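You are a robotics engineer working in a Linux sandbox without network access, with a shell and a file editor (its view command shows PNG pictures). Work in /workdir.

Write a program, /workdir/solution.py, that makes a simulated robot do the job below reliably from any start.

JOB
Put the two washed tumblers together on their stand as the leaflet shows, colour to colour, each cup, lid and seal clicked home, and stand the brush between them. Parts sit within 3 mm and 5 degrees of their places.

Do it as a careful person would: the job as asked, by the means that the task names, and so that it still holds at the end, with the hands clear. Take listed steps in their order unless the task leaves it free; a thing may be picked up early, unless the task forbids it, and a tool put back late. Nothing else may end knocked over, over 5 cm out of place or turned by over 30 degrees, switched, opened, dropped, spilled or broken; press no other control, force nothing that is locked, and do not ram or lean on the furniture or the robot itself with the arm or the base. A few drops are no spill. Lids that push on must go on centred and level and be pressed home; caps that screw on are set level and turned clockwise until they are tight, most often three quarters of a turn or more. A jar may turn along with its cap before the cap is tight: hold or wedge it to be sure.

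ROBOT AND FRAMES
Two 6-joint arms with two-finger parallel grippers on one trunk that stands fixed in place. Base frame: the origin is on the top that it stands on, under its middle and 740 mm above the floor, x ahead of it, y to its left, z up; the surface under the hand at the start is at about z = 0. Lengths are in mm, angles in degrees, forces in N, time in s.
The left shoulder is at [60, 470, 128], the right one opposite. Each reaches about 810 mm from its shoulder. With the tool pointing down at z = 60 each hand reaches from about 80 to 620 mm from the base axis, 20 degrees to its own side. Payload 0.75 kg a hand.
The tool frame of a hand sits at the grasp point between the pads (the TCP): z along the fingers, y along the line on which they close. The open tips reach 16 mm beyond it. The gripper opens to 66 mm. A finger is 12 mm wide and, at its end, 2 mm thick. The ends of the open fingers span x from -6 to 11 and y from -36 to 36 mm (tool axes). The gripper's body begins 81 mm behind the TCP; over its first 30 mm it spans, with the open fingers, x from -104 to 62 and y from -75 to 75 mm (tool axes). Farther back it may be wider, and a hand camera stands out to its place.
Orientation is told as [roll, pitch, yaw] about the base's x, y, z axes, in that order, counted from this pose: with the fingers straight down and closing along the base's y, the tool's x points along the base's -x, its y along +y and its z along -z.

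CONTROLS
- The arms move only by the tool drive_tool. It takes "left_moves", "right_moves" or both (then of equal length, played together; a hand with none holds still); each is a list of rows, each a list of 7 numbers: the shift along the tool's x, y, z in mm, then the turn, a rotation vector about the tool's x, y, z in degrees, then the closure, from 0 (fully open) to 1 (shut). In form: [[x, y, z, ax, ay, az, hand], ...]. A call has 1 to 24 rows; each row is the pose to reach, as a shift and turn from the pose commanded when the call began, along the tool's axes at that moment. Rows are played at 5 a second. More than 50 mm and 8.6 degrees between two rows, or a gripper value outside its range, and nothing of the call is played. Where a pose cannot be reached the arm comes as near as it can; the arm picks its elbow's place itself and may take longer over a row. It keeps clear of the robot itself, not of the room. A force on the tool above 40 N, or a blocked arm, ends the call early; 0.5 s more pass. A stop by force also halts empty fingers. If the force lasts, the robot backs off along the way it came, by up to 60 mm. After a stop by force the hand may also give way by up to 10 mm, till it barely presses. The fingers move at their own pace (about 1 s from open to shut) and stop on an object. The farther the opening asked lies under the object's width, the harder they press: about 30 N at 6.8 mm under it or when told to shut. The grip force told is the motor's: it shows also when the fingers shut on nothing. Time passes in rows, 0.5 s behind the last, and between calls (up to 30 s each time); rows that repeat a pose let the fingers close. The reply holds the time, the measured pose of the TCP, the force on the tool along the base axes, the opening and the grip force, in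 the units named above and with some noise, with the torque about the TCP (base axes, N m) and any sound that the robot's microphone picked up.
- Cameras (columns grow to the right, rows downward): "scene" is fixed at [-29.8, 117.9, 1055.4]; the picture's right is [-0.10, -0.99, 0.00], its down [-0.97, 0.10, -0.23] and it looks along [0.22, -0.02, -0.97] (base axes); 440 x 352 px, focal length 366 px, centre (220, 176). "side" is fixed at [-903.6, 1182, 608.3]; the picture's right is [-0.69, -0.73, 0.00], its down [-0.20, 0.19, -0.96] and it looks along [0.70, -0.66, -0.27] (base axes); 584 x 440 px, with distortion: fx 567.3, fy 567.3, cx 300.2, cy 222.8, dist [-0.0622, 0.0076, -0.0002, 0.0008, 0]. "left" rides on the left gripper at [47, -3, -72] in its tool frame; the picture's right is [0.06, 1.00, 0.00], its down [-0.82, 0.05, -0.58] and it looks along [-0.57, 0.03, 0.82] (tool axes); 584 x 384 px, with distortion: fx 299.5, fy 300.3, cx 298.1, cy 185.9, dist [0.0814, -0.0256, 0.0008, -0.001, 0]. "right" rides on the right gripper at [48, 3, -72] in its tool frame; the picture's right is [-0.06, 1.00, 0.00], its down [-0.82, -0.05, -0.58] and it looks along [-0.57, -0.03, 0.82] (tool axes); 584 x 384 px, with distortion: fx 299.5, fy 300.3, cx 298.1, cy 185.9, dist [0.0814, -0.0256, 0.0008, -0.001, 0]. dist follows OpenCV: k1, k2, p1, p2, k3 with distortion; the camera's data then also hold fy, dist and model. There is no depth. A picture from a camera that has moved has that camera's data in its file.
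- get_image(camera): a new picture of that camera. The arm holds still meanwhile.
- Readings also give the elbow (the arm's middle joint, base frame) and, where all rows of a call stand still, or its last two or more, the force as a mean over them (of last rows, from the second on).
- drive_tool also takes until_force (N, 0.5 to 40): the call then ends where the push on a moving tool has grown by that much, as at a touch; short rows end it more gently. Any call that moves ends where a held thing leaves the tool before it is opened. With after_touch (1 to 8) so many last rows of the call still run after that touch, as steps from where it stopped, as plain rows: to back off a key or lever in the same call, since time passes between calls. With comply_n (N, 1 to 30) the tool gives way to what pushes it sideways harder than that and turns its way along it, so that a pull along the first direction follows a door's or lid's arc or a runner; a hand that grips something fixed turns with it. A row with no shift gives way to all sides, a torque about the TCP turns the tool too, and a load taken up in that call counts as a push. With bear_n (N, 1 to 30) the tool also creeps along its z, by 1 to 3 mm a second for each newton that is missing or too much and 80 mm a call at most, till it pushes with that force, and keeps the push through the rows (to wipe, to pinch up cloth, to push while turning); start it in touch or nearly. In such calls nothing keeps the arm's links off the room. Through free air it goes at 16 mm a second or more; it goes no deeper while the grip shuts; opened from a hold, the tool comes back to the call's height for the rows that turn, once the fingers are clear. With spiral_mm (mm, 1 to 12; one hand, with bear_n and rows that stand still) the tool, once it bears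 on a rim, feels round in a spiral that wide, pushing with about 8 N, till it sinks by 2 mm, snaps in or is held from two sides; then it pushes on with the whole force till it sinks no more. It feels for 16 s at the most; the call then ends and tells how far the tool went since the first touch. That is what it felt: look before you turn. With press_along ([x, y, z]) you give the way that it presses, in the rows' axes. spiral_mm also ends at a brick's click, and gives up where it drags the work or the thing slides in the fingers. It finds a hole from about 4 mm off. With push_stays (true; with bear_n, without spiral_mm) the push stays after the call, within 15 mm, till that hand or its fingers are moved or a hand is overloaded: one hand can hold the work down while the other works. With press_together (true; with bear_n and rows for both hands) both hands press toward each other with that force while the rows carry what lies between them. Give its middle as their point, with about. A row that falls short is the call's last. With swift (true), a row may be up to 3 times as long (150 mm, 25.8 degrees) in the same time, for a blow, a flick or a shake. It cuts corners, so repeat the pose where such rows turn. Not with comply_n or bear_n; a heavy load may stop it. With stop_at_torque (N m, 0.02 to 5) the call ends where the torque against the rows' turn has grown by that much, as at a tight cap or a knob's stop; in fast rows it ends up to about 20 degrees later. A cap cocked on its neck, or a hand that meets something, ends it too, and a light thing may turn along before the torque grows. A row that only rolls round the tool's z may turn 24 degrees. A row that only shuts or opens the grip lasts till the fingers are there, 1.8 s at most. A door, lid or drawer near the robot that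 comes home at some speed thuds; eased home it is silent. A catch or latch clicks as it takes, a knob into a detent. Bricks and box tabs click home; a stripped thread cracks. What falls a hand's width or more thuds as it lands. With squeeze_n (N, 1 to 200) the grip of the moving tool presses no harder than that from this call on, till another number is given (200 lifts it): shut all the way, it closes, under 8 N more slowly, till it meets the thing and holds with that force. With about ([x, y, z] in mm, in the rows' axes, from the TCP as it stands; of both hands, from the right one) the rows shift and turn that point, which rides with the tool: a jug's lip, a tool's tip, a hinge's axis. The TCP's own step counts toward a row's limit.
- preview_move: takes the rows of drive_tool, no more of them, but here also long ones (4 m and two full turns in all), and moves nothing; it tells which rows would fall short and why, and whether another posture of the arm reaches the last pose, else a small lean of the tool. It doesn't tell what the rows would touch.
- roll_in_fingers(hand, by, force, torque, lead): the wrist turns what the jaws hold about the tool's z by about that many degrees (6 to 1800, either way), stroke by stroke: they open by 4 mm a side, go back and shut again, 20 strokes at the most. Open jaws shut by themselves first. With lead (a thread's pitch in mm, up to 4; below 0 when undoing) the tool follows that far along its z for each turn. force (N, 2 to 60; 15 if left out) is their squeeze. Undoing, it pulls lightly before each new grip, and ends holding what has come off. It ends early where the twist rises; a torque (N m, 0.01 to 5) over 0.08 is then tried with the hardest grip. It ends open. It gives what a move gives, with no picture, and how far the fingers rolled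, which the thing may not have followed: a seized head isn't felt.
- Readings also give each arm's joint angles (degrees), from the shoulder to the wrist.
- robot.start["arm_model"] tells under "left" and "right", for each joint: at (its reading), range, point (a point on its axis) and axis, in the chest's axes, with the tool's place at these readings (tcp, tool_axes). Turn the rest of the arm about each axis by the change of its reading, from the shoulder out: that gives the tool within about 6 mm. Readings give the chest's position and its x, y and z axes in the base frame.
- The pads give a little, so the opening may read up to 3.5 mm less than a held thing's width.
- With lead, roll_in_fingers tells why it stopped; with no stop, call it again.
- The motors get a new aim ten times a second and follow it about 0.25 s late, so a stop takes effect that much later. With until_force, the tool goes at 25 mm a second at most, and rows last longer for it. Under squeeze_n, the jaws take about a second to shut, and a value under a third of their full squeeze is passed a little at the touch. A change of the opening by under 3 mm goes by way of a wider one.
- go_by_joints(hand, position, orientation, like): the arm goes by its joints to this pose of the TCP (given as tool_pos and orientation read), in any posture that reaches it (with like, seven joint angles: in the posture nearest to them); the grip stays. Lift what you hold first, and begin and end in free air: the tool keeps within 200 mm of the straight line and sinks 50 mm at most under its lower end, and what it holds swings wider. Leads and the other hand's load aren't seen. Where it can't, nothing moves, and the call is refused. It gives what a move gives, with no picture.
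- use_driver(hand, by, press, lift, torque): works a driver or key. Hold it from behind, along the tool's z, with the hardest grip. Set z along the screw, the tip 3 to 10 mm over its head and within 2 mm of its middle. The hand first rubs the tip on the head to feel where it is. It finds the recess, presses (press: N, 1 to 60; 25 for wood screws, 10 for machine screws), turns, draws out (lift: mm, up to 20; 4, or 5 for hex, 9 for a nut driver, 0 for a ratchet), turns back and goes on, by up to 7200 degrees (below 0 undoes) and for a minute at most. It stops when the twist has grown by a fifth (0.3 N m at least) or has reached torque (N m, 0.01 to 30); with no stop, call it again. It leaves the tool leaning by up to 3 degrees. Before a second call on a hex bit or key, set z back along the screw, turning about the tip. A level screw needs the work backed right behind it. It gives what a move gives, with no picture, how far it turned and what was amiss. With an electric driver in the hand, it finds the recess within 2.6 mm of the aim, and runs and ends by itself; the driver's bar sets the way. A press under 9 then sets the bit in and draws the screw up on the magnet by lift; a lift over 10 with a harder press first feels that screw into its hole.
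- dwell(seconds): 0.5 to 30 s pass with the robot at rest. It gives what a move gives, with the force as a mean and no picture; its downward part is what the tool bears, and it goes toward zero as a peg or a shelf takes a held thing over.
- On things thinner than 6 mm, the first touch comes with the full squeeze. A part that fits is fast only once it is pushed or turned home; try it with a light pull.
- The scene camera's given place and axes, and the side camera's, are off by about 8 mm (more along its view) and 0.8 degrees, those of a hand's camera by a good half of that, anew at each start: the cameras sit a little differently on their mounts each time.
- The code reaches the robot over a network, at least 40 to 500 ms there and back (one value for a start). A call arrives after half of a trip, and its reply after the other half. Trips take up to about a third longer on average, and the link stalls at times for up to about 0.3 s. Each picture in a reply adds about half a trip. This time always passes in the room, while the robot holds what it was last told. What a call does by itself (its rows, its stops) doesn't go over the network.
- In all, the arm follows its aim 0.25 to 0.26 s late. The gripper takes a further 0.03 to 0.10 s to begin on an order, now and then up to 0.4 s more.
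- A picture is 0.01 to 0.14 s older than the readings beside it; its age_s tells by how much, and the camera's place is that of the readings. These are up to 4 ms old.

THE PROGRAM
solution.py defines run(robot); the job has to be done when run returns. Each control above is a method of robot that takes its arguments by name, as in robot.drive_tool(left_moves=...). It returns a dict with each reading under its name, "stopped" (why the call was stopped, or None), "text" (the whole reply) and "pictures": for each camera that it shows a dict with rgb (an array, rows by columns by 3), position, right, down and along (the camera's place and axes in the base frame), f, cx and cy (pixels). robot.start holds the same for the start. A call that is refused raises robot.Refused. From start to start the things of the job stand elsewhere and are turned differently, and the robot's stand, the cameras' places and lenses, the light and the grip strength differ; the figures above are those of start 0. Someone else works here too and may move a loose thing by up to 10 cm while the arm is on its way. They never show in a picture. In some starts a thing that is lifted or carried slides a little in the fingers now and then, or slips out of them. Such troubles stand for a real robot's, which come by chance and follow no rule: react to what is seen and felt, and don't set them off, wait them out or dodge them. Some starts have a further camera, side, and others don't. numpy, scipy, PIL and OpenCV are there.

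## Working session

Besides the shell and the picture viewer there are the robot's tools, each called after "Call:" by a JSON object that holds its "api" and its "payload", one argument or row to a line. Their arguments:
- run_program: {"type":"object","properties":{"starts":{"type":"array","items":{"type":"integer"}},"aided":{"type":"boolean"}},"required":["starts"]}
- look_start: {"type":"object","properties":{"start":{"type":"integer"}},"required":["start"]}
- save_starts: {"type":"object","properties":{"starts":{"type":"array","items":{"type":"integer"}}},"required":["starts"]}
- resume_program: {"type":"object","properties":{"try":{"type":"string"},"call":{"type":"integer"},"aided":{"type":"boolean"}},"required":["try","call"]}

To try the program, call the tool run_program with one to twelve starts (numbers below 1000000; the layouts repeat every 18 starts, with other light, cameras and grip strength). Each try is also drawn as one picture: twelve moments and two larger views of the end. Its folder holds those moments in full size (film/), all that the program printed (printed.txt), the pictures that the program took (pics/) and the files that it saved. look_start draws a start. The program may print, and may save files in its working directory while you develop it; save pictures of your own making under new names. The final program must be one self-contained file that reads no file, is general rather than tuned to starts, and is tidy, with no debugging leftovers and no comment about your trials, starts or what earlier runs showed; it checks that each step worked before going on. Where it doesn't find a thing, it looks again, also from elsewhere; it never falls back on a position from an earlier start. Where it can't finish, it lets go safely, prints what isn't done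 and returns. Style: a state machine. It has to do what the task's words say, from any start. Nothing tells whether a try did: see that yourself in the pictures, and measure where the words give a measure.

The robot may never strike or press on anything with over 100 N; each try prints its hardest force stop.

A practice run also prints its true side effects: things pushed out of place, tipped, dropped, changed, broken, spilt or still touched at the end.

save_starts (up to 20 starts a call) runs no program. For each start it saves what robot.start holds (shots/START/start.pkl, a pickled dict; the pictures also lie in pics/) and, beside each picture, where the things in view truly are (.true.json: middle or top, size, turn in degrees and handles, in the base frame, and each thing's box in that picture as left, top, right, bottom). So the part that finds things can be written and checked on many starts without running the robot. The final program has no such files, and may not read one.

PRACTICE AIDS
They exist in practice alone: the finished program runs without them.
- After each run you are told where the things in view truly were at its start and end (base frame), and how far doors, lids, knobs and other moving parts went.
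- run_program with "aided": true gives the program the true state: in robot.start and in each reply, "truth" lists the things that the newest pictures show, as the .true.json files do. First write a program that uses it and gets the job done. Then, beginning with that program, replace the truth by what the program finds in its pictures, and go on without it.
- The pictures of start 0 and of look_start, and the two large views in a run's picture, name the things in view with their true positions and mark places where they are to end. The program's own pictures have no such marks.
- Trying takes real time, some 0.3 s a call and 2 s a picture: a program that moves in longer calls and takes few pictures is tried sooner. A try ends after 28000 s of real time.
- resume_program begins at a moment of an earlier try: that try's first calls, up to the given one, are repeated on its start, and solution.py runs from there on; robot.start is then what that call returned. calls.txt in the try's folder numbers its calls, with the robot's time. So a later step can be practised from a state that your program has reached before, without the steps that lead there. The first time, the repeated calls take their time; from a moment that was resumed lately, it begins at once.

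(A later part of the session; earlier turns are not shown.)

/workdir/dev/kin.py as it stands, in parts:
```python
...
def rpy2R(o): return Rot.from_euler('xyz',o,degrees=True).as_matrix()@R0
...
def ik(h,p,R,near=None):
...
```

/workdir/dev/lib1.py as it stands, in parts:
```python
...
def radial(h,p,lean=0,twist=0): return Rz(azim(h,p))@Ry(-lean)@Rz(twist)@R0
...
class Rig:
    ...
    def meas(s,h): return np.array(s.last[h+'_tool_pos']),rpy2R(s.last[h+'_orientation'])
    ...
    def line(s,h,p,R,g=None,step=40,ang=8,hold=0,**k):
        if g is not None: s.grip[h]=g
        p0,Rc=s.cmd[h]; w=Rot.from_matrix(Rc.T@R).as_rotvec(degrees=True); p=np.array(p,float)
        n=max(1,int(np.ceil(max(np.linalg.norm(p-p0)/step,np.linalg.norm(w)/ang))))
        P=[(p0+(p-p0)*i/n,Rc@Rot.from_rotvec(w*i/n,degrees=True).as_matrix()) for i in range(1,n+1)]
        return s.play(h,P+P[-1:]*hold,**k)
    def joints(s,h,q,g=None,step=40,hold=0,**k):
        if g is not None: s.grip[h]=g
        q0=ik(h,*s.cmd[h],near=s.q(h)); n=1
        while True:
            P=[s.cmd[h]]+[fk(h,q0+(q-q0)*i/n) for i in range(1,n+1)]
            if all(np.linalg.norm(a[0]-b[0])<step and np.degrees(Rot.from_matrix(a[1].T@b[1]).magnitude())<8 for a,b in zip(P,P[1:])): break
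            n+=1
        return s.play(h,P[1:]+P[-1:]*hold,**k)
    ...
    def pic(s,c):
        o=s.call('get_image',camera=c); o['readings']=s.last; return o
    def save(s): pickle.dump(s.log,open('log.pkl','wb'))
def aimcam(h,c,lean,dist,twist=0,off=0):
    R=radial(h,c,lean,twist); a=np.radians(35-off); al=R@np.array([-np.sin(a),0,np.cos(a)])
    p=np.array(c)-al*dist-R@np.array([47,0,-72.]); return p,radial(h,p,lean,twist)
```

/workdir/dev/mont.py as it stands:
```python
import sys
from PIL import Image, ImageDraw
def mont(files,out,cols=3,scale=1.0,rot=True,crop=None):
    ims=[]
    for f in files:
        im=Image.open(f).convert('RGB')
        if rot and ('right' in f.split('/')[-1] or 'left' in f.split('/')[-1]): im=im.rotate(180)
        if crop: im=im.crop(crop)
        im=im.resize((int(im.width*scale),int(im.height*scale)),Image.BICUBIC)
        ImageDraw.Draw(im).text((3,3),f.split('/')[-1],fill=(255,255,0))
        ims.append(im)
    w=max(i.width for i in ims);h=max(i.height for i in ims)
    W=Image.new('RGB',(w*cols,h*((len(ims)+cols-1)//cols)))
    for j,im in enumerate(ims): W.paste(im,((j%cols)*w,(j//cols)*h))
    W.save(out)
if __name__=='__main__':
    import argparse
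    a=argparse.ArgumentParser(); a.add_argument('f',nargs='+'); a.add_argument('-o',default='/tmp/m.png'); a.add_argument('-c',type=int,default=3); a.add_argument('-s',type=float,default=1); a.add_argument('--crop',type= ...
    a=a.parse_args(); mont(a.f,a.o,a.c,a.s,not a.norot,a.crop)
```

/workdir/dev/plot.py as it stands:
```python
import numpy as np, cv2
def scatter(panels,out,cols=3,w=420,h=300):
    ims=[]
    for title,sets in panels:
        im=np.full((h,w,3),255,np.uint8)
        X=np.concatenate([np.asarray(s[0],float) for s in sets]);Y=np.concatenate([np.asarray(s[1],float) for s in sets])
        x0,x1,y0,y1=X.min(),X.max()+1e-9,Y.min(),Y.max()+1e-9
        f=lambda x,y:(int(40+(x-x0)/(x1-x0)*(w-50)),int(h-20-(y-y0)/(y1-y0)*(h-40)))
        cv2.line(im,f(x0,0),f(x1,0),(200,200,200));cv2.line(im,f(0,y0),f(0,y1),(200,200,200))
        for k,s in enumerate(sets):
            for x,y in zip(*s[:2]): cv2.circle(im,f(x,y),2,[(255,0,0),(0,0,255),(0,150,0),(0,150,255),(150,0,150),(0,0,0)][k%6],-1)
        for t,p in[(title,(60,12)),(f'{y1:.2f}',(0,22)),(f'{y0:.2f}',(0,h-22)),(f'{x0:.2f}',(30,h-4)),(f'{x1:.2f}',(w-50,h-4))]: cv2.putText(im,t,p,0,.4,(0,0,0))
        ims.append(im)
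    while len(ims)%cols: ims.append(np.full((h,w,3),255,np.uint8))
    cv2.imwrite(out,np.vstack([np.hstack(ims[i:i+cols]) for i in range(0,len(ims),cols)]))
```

View /tmp/m.png

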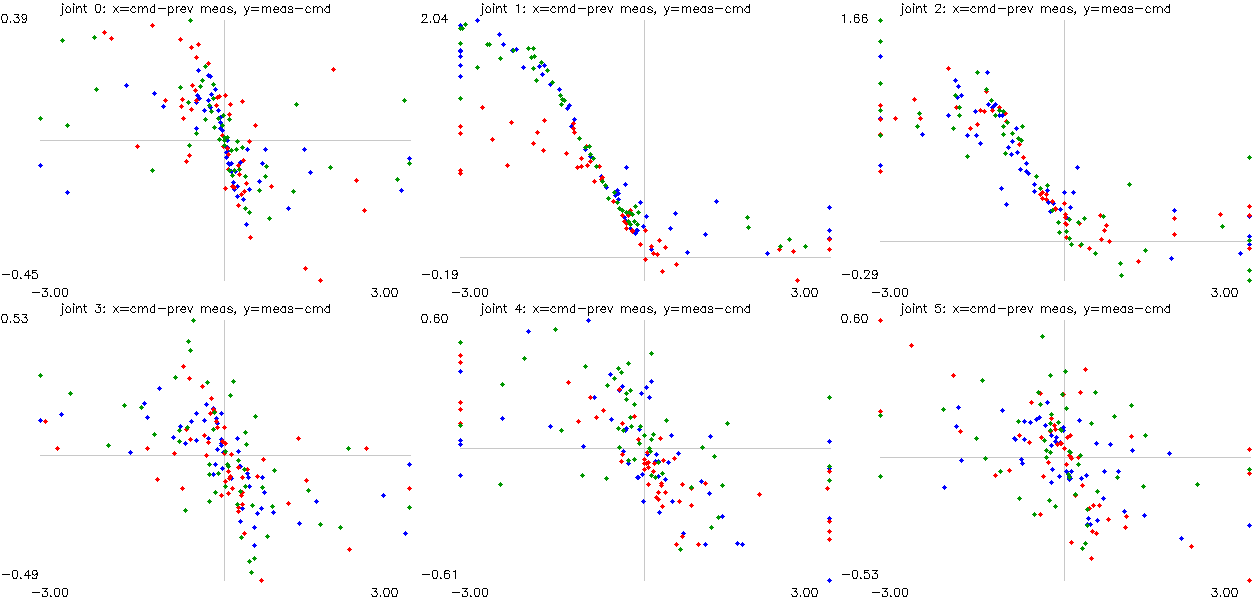

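```bash
cd /workdir/dev; cat > e5.py <<'EOF'
def run(robot):
    g=Rig(robot); T={t['name']:t for t in robot.start['truth']}
    def go(h,p,R):
        q=ik(h,np.array(p,float),R,near=g.q(h)*[1,1,1,0,1,1])
        if q is None or q[2]<19: print('unreach',p); return False
        g.joints(h,q-MID,hold=1); return True
    def up(h,z=200):
        p,R=g.meas(h); p=np.array([p[0],p[1],max(z,p[2])]); go(h,p,R)
    try:
        p=np.array([330,330,260]); go('left',p,radial('left',p))
        c=np.array(T['tumbler stand']['centre'])
        for l,d,tw,off in[(0,260,0,20),(-15,220,0,20),(20,220,0,20),(35,250,0,20),(20,330,0,20),(-20,300,0,20),(0,230,-50,20),(0,230,-100,20),(0,230,50,20),(-10,230,90,20),(0,180,0,20),(0,260,0,20),(40,330,0,20)]:
            if go('right',*aimcam('right',c,l,d,tw,off)): g.pic('right')
        p=np.array([300,-380,260]); go('right',p,radial('right',p)); g.pic('scene')
        c=np.array([350,-464,18.])
        for l,d,o in[(0,260,20),(-15,210,20),(25,200,20)]:
            if go('right',*aimcam('right',c,l,d,0,o)): g.pic('right')
        up('right',240)
        c=np.array(T['tumbler stand']['centre'])
        for l,d,tw,off in[(35,330,0,20),(45,330,0,20),(45,270,0,15),(30,380,0,15),(40,300,25,15),(40,300,-25,15)]:
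            if go('left',*aimcam('left',c,l,d,tw,off)): g.pic('left')
        for name,views in [('orange silicone boot',[(0,140,8),(25,140,8)]),('teal tumbler lid',[(-10,125,8),(38,135,8)]),('teal straw seal',[(-15,115,8),(38,125,8)]),('orange tumbler',[(0,250,14),(30,200,14),(48,190,8)])]:
            h='left'; c=np.array(T[name]['centre'])
            p,R=aimcam(h,c,*views[0][:2],0,views[0][2]); go(h,[p[0],p[1],max(p[2],190)],R)
            for lean,dist,off in views:
                if go(h,*aimcam(h,c,lean,dist,0,off)): g.pic(h)
            up(h)
        g.line('left',*g.cmd['left'],g=1,hold=6); g.pic('left')
    finally: g.save()
EOF
cat kin.py lib1.py e5.py > ../solution.py
```

```text
(no output)
```

Call:
{"api": "run_program", "payload": {
  "starts": [3],
  "aided": true
}}

```text
start 3: the program ran to its end; ended at 82 s after 74 calls; force stops 0; side effects: none; picture: runs/007_start3/film.png
truly, at the start (base frame, mm): tumbler stand middle [366.0, -106.0, 29.0], turned -91.0 degrees; teal silicone boot middle [474.0, -108.0, 15.0], turned -2.0 degrees; teal straw middle [360.0, -507.0, 18.0], turned -78.0 degrees; orange silicone boot middle [270.0, 22.0, 15.0], turned -95.0 degrees; orange straw middle [341.0, -421.0, 18.0], turned -78.0 degrees; straw brush middle [369.0, -459.0, 19.0], turned -78.0 degrees; teal tumbler middle [453.0, 48.0, 53.0], turned -78.0 degrees; teal tumbler lid middle [229.0, 192.0, 11.0], turned -86.0 degrees; teal straw seal middle [355.0, 295.0, 10.0], turned -100.0 degrees; orange tumbler middle [479.0, 160.0, 53.0], turned 64.0 degrees; orange tumbler lid middle [443.0, -304.0, 11.0], turned -102.0 degrees; orange straw seal middle [285.0, -305.0, 10.0], turned -99.0 degrees; leaflet middle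 [627.0, -140.0, 133.0], turned -89.0 degrees
truly, at the end (base frame, mm): tumbler stand middle [366.0, -106.0, 29.0], turned -91.0 degrees; teal silicone boot middle [474.0, -108.0, 15.0], turned -2.0 degrees; teal straw middle [360.0, -507.0, 18.0], turned -78.0 degrees; orange silicone boot middle [270.0, 22.0, 15.0], turned -95.0 degrees; orange straw middle [341.0, -421.0, 18.0], turned -78.0 degrees; straw brush middle [369.0, -459.0, 19.0], turned -78.0 degrees; teal tumbler middle [453.0, 48.0, 53.0], turned -78.0 degrees; teal tumbler lid middle [229.0, 192.0, 11.0], turned -86.0 degrees; teal straw seal middle [438.0, 314.0, 10.0], turned -103.0 degrees; orange tumbler middle [479.0, 160.0, 53.0], turned 64.0 degrees; orange tumbler lid middle [443.0, -304.0, 11.0], turned -102.0 degrees; orange straw seal middle [285.0, -305.0, 10.0], turned -99.0 degrees; straw rest middle [350.0, -464.0, 10.0], turned -78.0 degrees; leaflet middle [627.0, -140.0, 133.0], turned -89.0 degrees
unreach [395.39892152 -71.02873388 244.12559399]
```

```bash
cd /workdir; ls runs/007_start3/pics/*.png | sed 's/.*\///' | tr '\n' ' '; python3 dev/mont.py $(ls runs/007_start3/pics/*_left.png | tail -n +6 | head -12) -c 3 -s 1
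```

```text
000_left.png 000_right.png 000_scene.png 000_side.png 003_right.png 006_right.png 008_right.png 010_right.png 012_right.png 015_right.png 017_right.png 020_right.png 022_right.png 025_right.png 027_right.png 029_right.png 032_scene.png 034_right.png 036_right.png 038_right.png 042_left.png 044_left.png 047_left.png 049_left.png 051_left.png 054_left.png 057_left.png 060_left.png 065_left.png 067_left.png 072_left.png 074_left.png 079_left.png 081_left.png 084_left.png 087_left.png 
```

View /tmp/m.png

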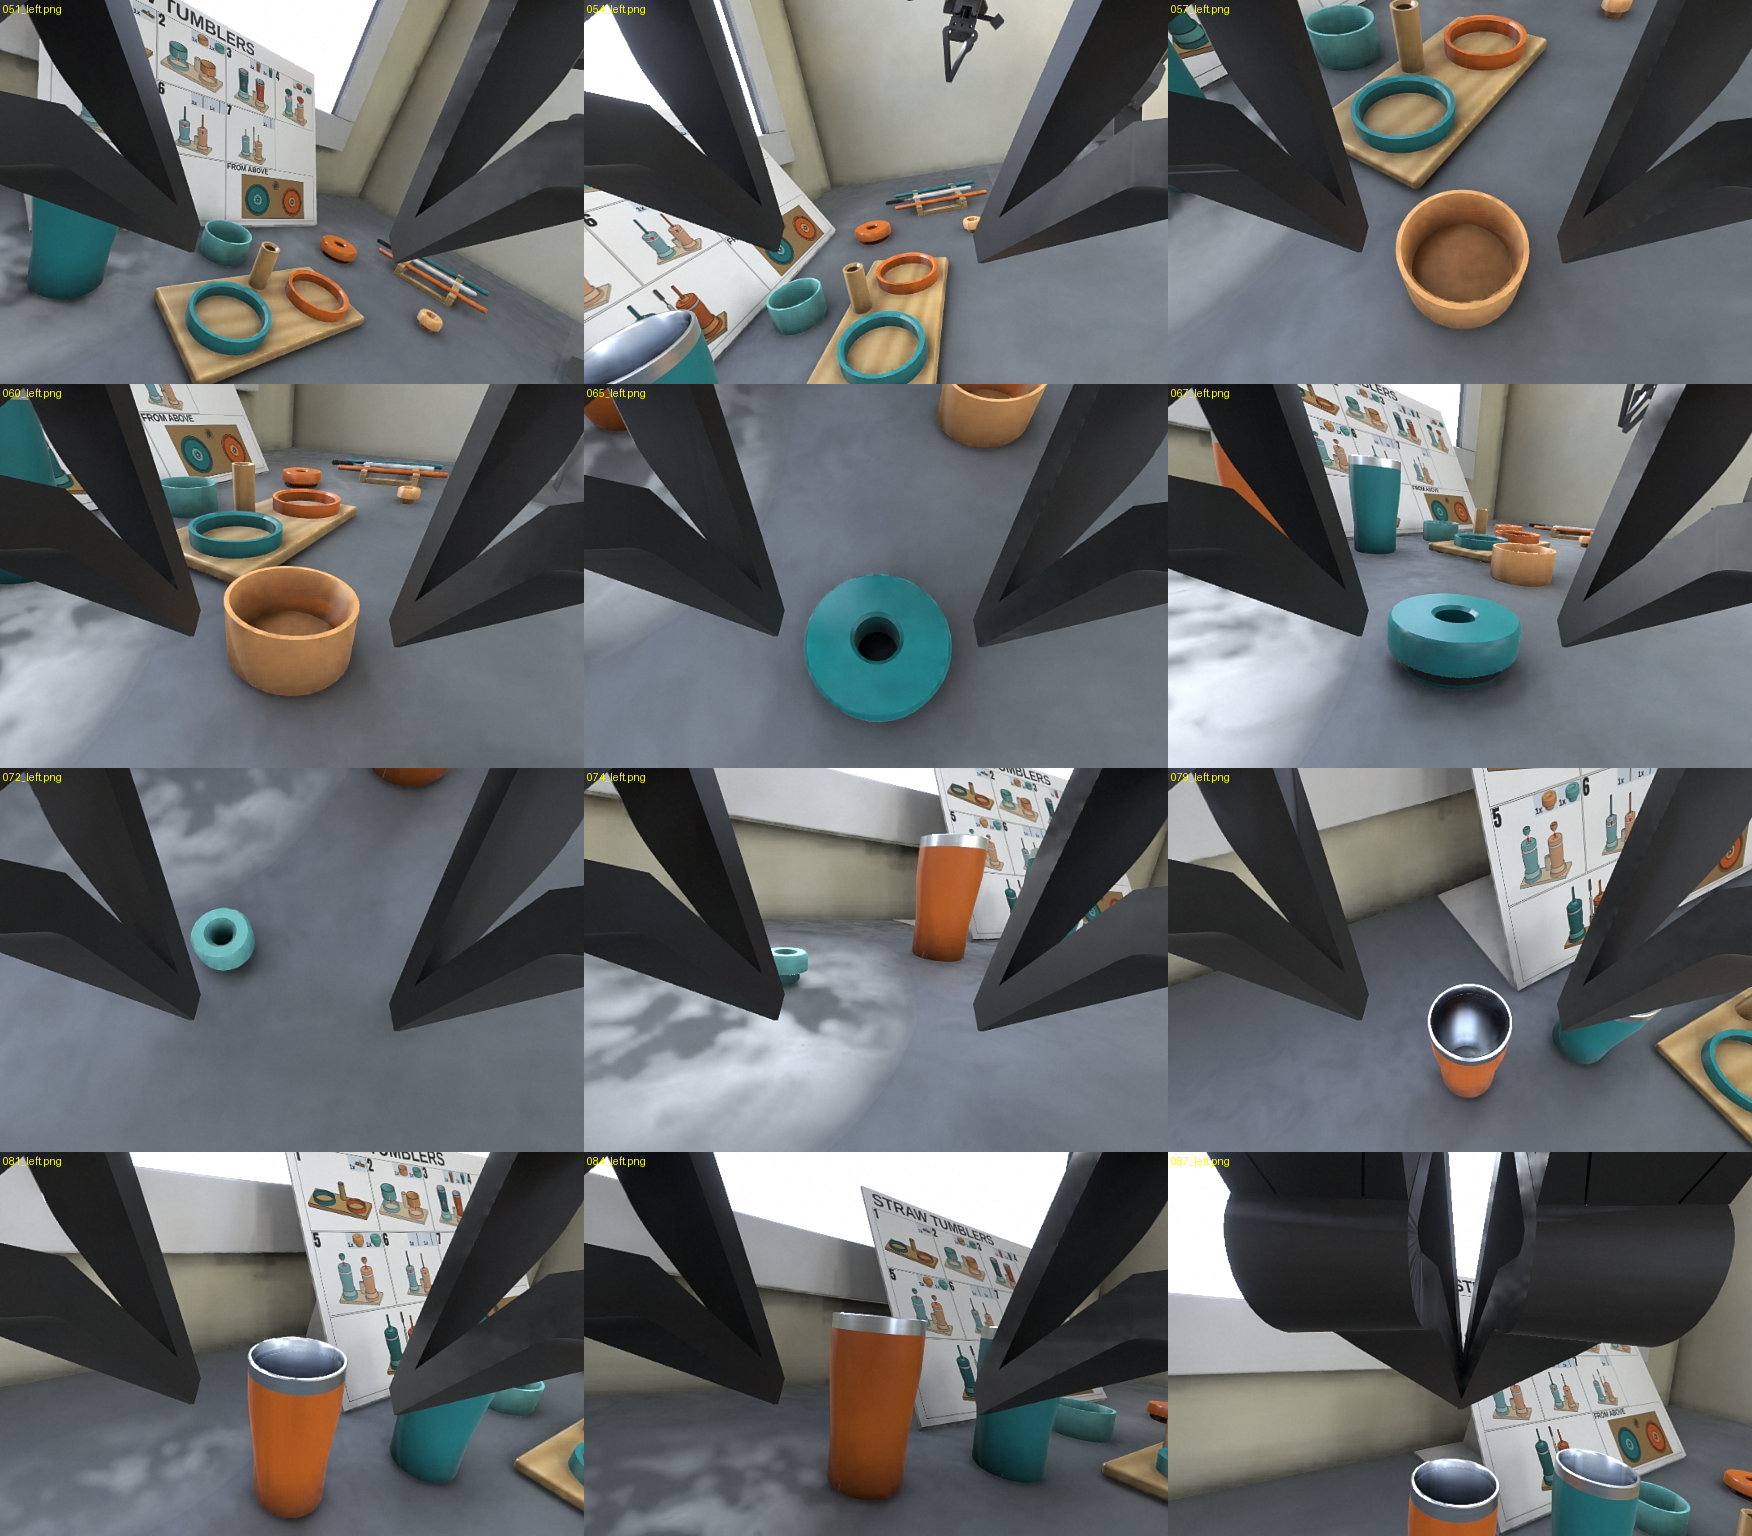

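```bash
cd /workdir/dev
python3 - <<'EOF'
import pickle,numpy as np
from kin import *
np.set_printoptions(precision=2,suppress=True,linewidth=170)
for i in range(18):
    s=pickle.load(open(f'../shots/{i}/start.pkl','rb'))
    out=[]
    for h in('left','right'):
        c=s['pictures'][h]; p=np.array(s[h+'_tool_pos']);R=rpy2R(s[h+'_orientation'])
        Rc=np.c_[c['right'],c['down'],c['along']]
        out+= [R.T@(c['position']-p), Rot.from_matrix(R.T@Rc).as_euler('xyz',degrees=True), np.array([c['f'],c['fy'],c['cx'],c['cy']])]
    print(i,*out,c['dist'][:2],c['rgb'].shape, s['pictures']['scene'].get('dist'))
EOF
cd ..; python3 dev/mont.py runs/007_start3/pics/{034,036,038}_right.png runs/007_start3/pics/{010,020,027}_right.png -c 3 -s 1
```

```text
0 [ 47.48  -2.55 -71.73] [-35.06   0.02  86.61] [299.5 300.3 298.1 185.9] [ 48.01   2.78 -70.73] [-35.07   0.02  93.47] [299.5 300.3 298.1 185.9] [ 0.08 -0.03] (384, 584, 3) None
1 [ 47.57  -2.78 -71.55] [-35.19   0.1   86.42] [299.5 300.3 298.1 185.9] [ 47.29   2.44 -71.13] [-35.17   0.11  93.26] [299.5 300.3 298.1 185.9] [ 0.08 -0.03] (384, 584, 3) None
2 [ 47.41  -3.29 -71.83] [-35.07  -0.    86.56] [299.5 300.3 298.1 185.9] [ 47.68   3.42 -71.07] [-35.06  -0.03  93.48] [299.5 300.3 298.1 185.9] [ 0.08 -0.03] (384, 584, 3) None
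3 [ 47.54  -2.96 -71.65] [-35.2   -0.02  86.65] [299.5 300.3 298.1 185.9] [ 47.81   2.27 -71.02] [-35.23   0.08  93.52] [299.5 300.3 298.1 185.9] [ 0.08 -0.03] (384, 584, 3) None
4 [ 47.63  -3.02 -71.66] [-35.15   0.02  86.58] [299.5 300.3 298.1 185.9] [ 47.4    3.8  -70.73] [-35.19   0.03  93.53] [299.5 300.3 298.1 185.9] [ 0.08 -0.03] (384, 584, 3) None
5 [ 47.79  -2.82 -71.5 ] [-35.06  -0.02  86.57] [299.5 300.3 298.1 185.9] [ 45.91   3.01 -69.26] [-35.11  -0.04  93.38] [299.5 300.3 298.1 185.9] [ 0.08 -0.03] (384, 584, 3) None
6 [ 47.9   -2.73 -71.65] [-35.11  -0.01  86.58] [299.5 300.3 298.1 185.9] [ 47.19   2.37 -71.41] [-35.07  -0.04  93.48] [299.5 300.3 298.1 185.9] [ 0.08 -0.03] (384, 584, 3) None
7 [ 47.54  -3.26 -71.86] [-35.17   0.03  86.52] [299.5 300.3 298.1 185.9] [ 47.92   3.34 -70.96] [-35.18   0.07  93.41] [299.5 300.3 298.1 185.9] [ 0.08 -0.03] (384, 584, 3) None
8 [ 47.34  -2.79 -71.85] [-35.11   0.03  86.49] [299.5 300.3 298.1 185.9] [ 47.22   3.18 -70.85] [-35.12   0.04  93.36] [299.5 300.3 298.1 185.9] [ 0.08 -0.03] (384, 584, 3) None
9 [ 47.74  -2.69 -71.44] [-35.03  -0.03  86.67] [299.5 300.3 298.1 185.9] [ 47.06   2.49 -71.36] [-34.98  -0.06  93.55] [299.5 300.3 298.1 185.9] [ 0.08 -0.03] (384, 584, 3) None
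10 [ 47.43  -3.05 -71.36] [-35.1   -0.    86.63] [299.5 300.3 298.1 185.9] [ 47.32   3.43 -70.84] [-35.17  -0.04  93.46] [299.5 300.3 298.1 185.9] [ 0.08 -0.03] (384, 584, 3) None
11 [ 47.41  -3.07 -71.63] [-35.14  -0.05  86.58] [299.5 300.3 298.1 185.9] [ 48.33   2.88 -71.04] [-35.17  -0.1   93.45] [299.5 300.3 298.1 185.9] [ 0.08 -0.03] (384, 584, 3) None
12 [ 47.45  -2.95 -71.94] [-35.12  -0.01  86.64] [299.5 300.3 298.1 185.9] [ 47.93   2.58 -71.04] [-35.17   0.02  93.52] [299.5 300.3 298.1 185.9] [ 0.08 -0.03] (384, 584, 3) None
13 [ 47.4   -2.65 -71.6 ] [-34.99   0.11  86.58] [299.5 300.3 298.1 185.9] [ 47.07   2.78 -70.41] [-35.01   0.01  93.38] [299.5 300.3 298.1 185.9] [ 0.08 -0.03] (384, 584, 3) None
14 [ 47.68  -3.08 -71.95] [-35.15  -0.05  86.65] [299.5 300.3 298.1 185.9] [ 46.82   3.25 -70.77] [-35.09  -0.07  93.5 ] [299.5 300.3 298.1 185.9] [ 0.08 -0.03] (384, 584, 3) None
15 [ 47.81  -2.45 -71.63] [-35.14  -0.05  86.55] [299.5 300.3 298.1 185.9] [ 47.5    2.46 -70.73] [-35.15  -0.02  93.45] [299.5 300.3 298.1 185.9] [ 0.08 -0.03] (384, 584, 3) None
16 [ 47.24  -2.63 -71.34] [-35.15   0.01  86.54] [299.5 300.3 298.1 185.9] [ 47.81   2.2  -70.92] [-35.16   0.03  93.45] [299.5 300.3 298.1 185.9] [ 0.08 -0.03] (384, 584, 3) None
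17 [ 47.17  -3.08 -71.55] [-35.14  -0.05  86.66] [299.5 300.3 298.1 185.9] [ 47.73   3.15 -71.06] [-35.12  -0.06  93.61] [299.5 300.3 298.1 185.9] [ 0.08 -0.03] (384, 584, 3) None
```

View /tmp/m.png

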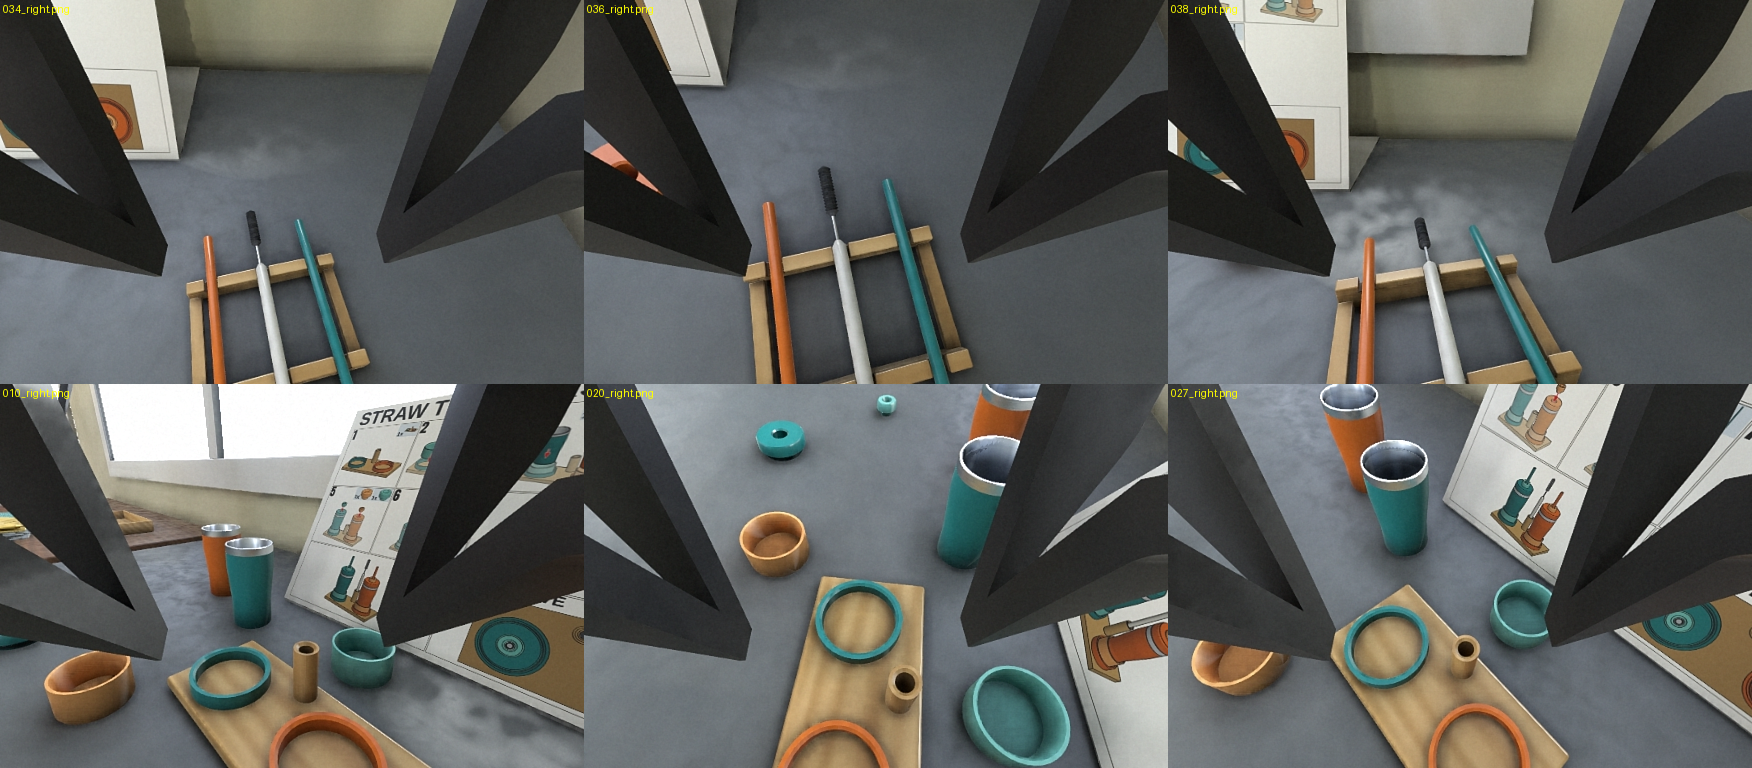

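```bash
cd /workdir/dev; cat > col.py <<'EOF'
import pickle,numpy as np,cv2
def logchroma(rgb):
    f=cv2.GaussianBlur(rgb.astype(np.float32),(0,0),0.8)+4
    l=np.log(f); a=l[...,0]-l[...,1]; b=l[...,1]-l[...,2]
    y=f.mean(2); ok=(y>25)&(y<235)
    a0,b0=np.median(a[ok]),np.median(b[ok])
    for r in(.15,.08):
        k=ok&(np.hypot(a-a0,b-b0)<r); a0,b0=np.median(a[k]),np.median(b[k])
    return a-a0,b-b0,y,(a0,b0)
if __name__=='__main__':
    tiles=[]
    for i in range(18):
        s=pickle.load(open(f'../shots/{i}/start.pkl','rb'))
        im=np.zeros((200,290,3),np.uint8)
        for k,c in enumerate(('right','left','scene')):
            rgb=s['pictures'][c]['rgb']; a,b,y,w=logchroma(rgb)
            H,_,_=np.histogram2d(b.ravel(),a.ravel(),bins=(200,290),range=((-.6,1.4),(-1.6,1.3)))
            im[...,k]=np.clip(np.log1p(H)*80,0,255)[::-1]
            if k==0: cv2.putText(im,f'{i} {w[0]:.2f} {w[1]:.2f} y{np.median(y):.0f}',(2,12),0,.4,(255,255,255))
        im[139,:]=90; im[:,160]=90; im[0]=200; im[:,0]=200
        tiles.append(im)
    cv2.imwrite('/tmp/m.png',np.vstack([np.hstack(tiles[i:i+6]) for i in range(0,18,6)]))
EOF
python3 col.py
```

```text
(no output)
```

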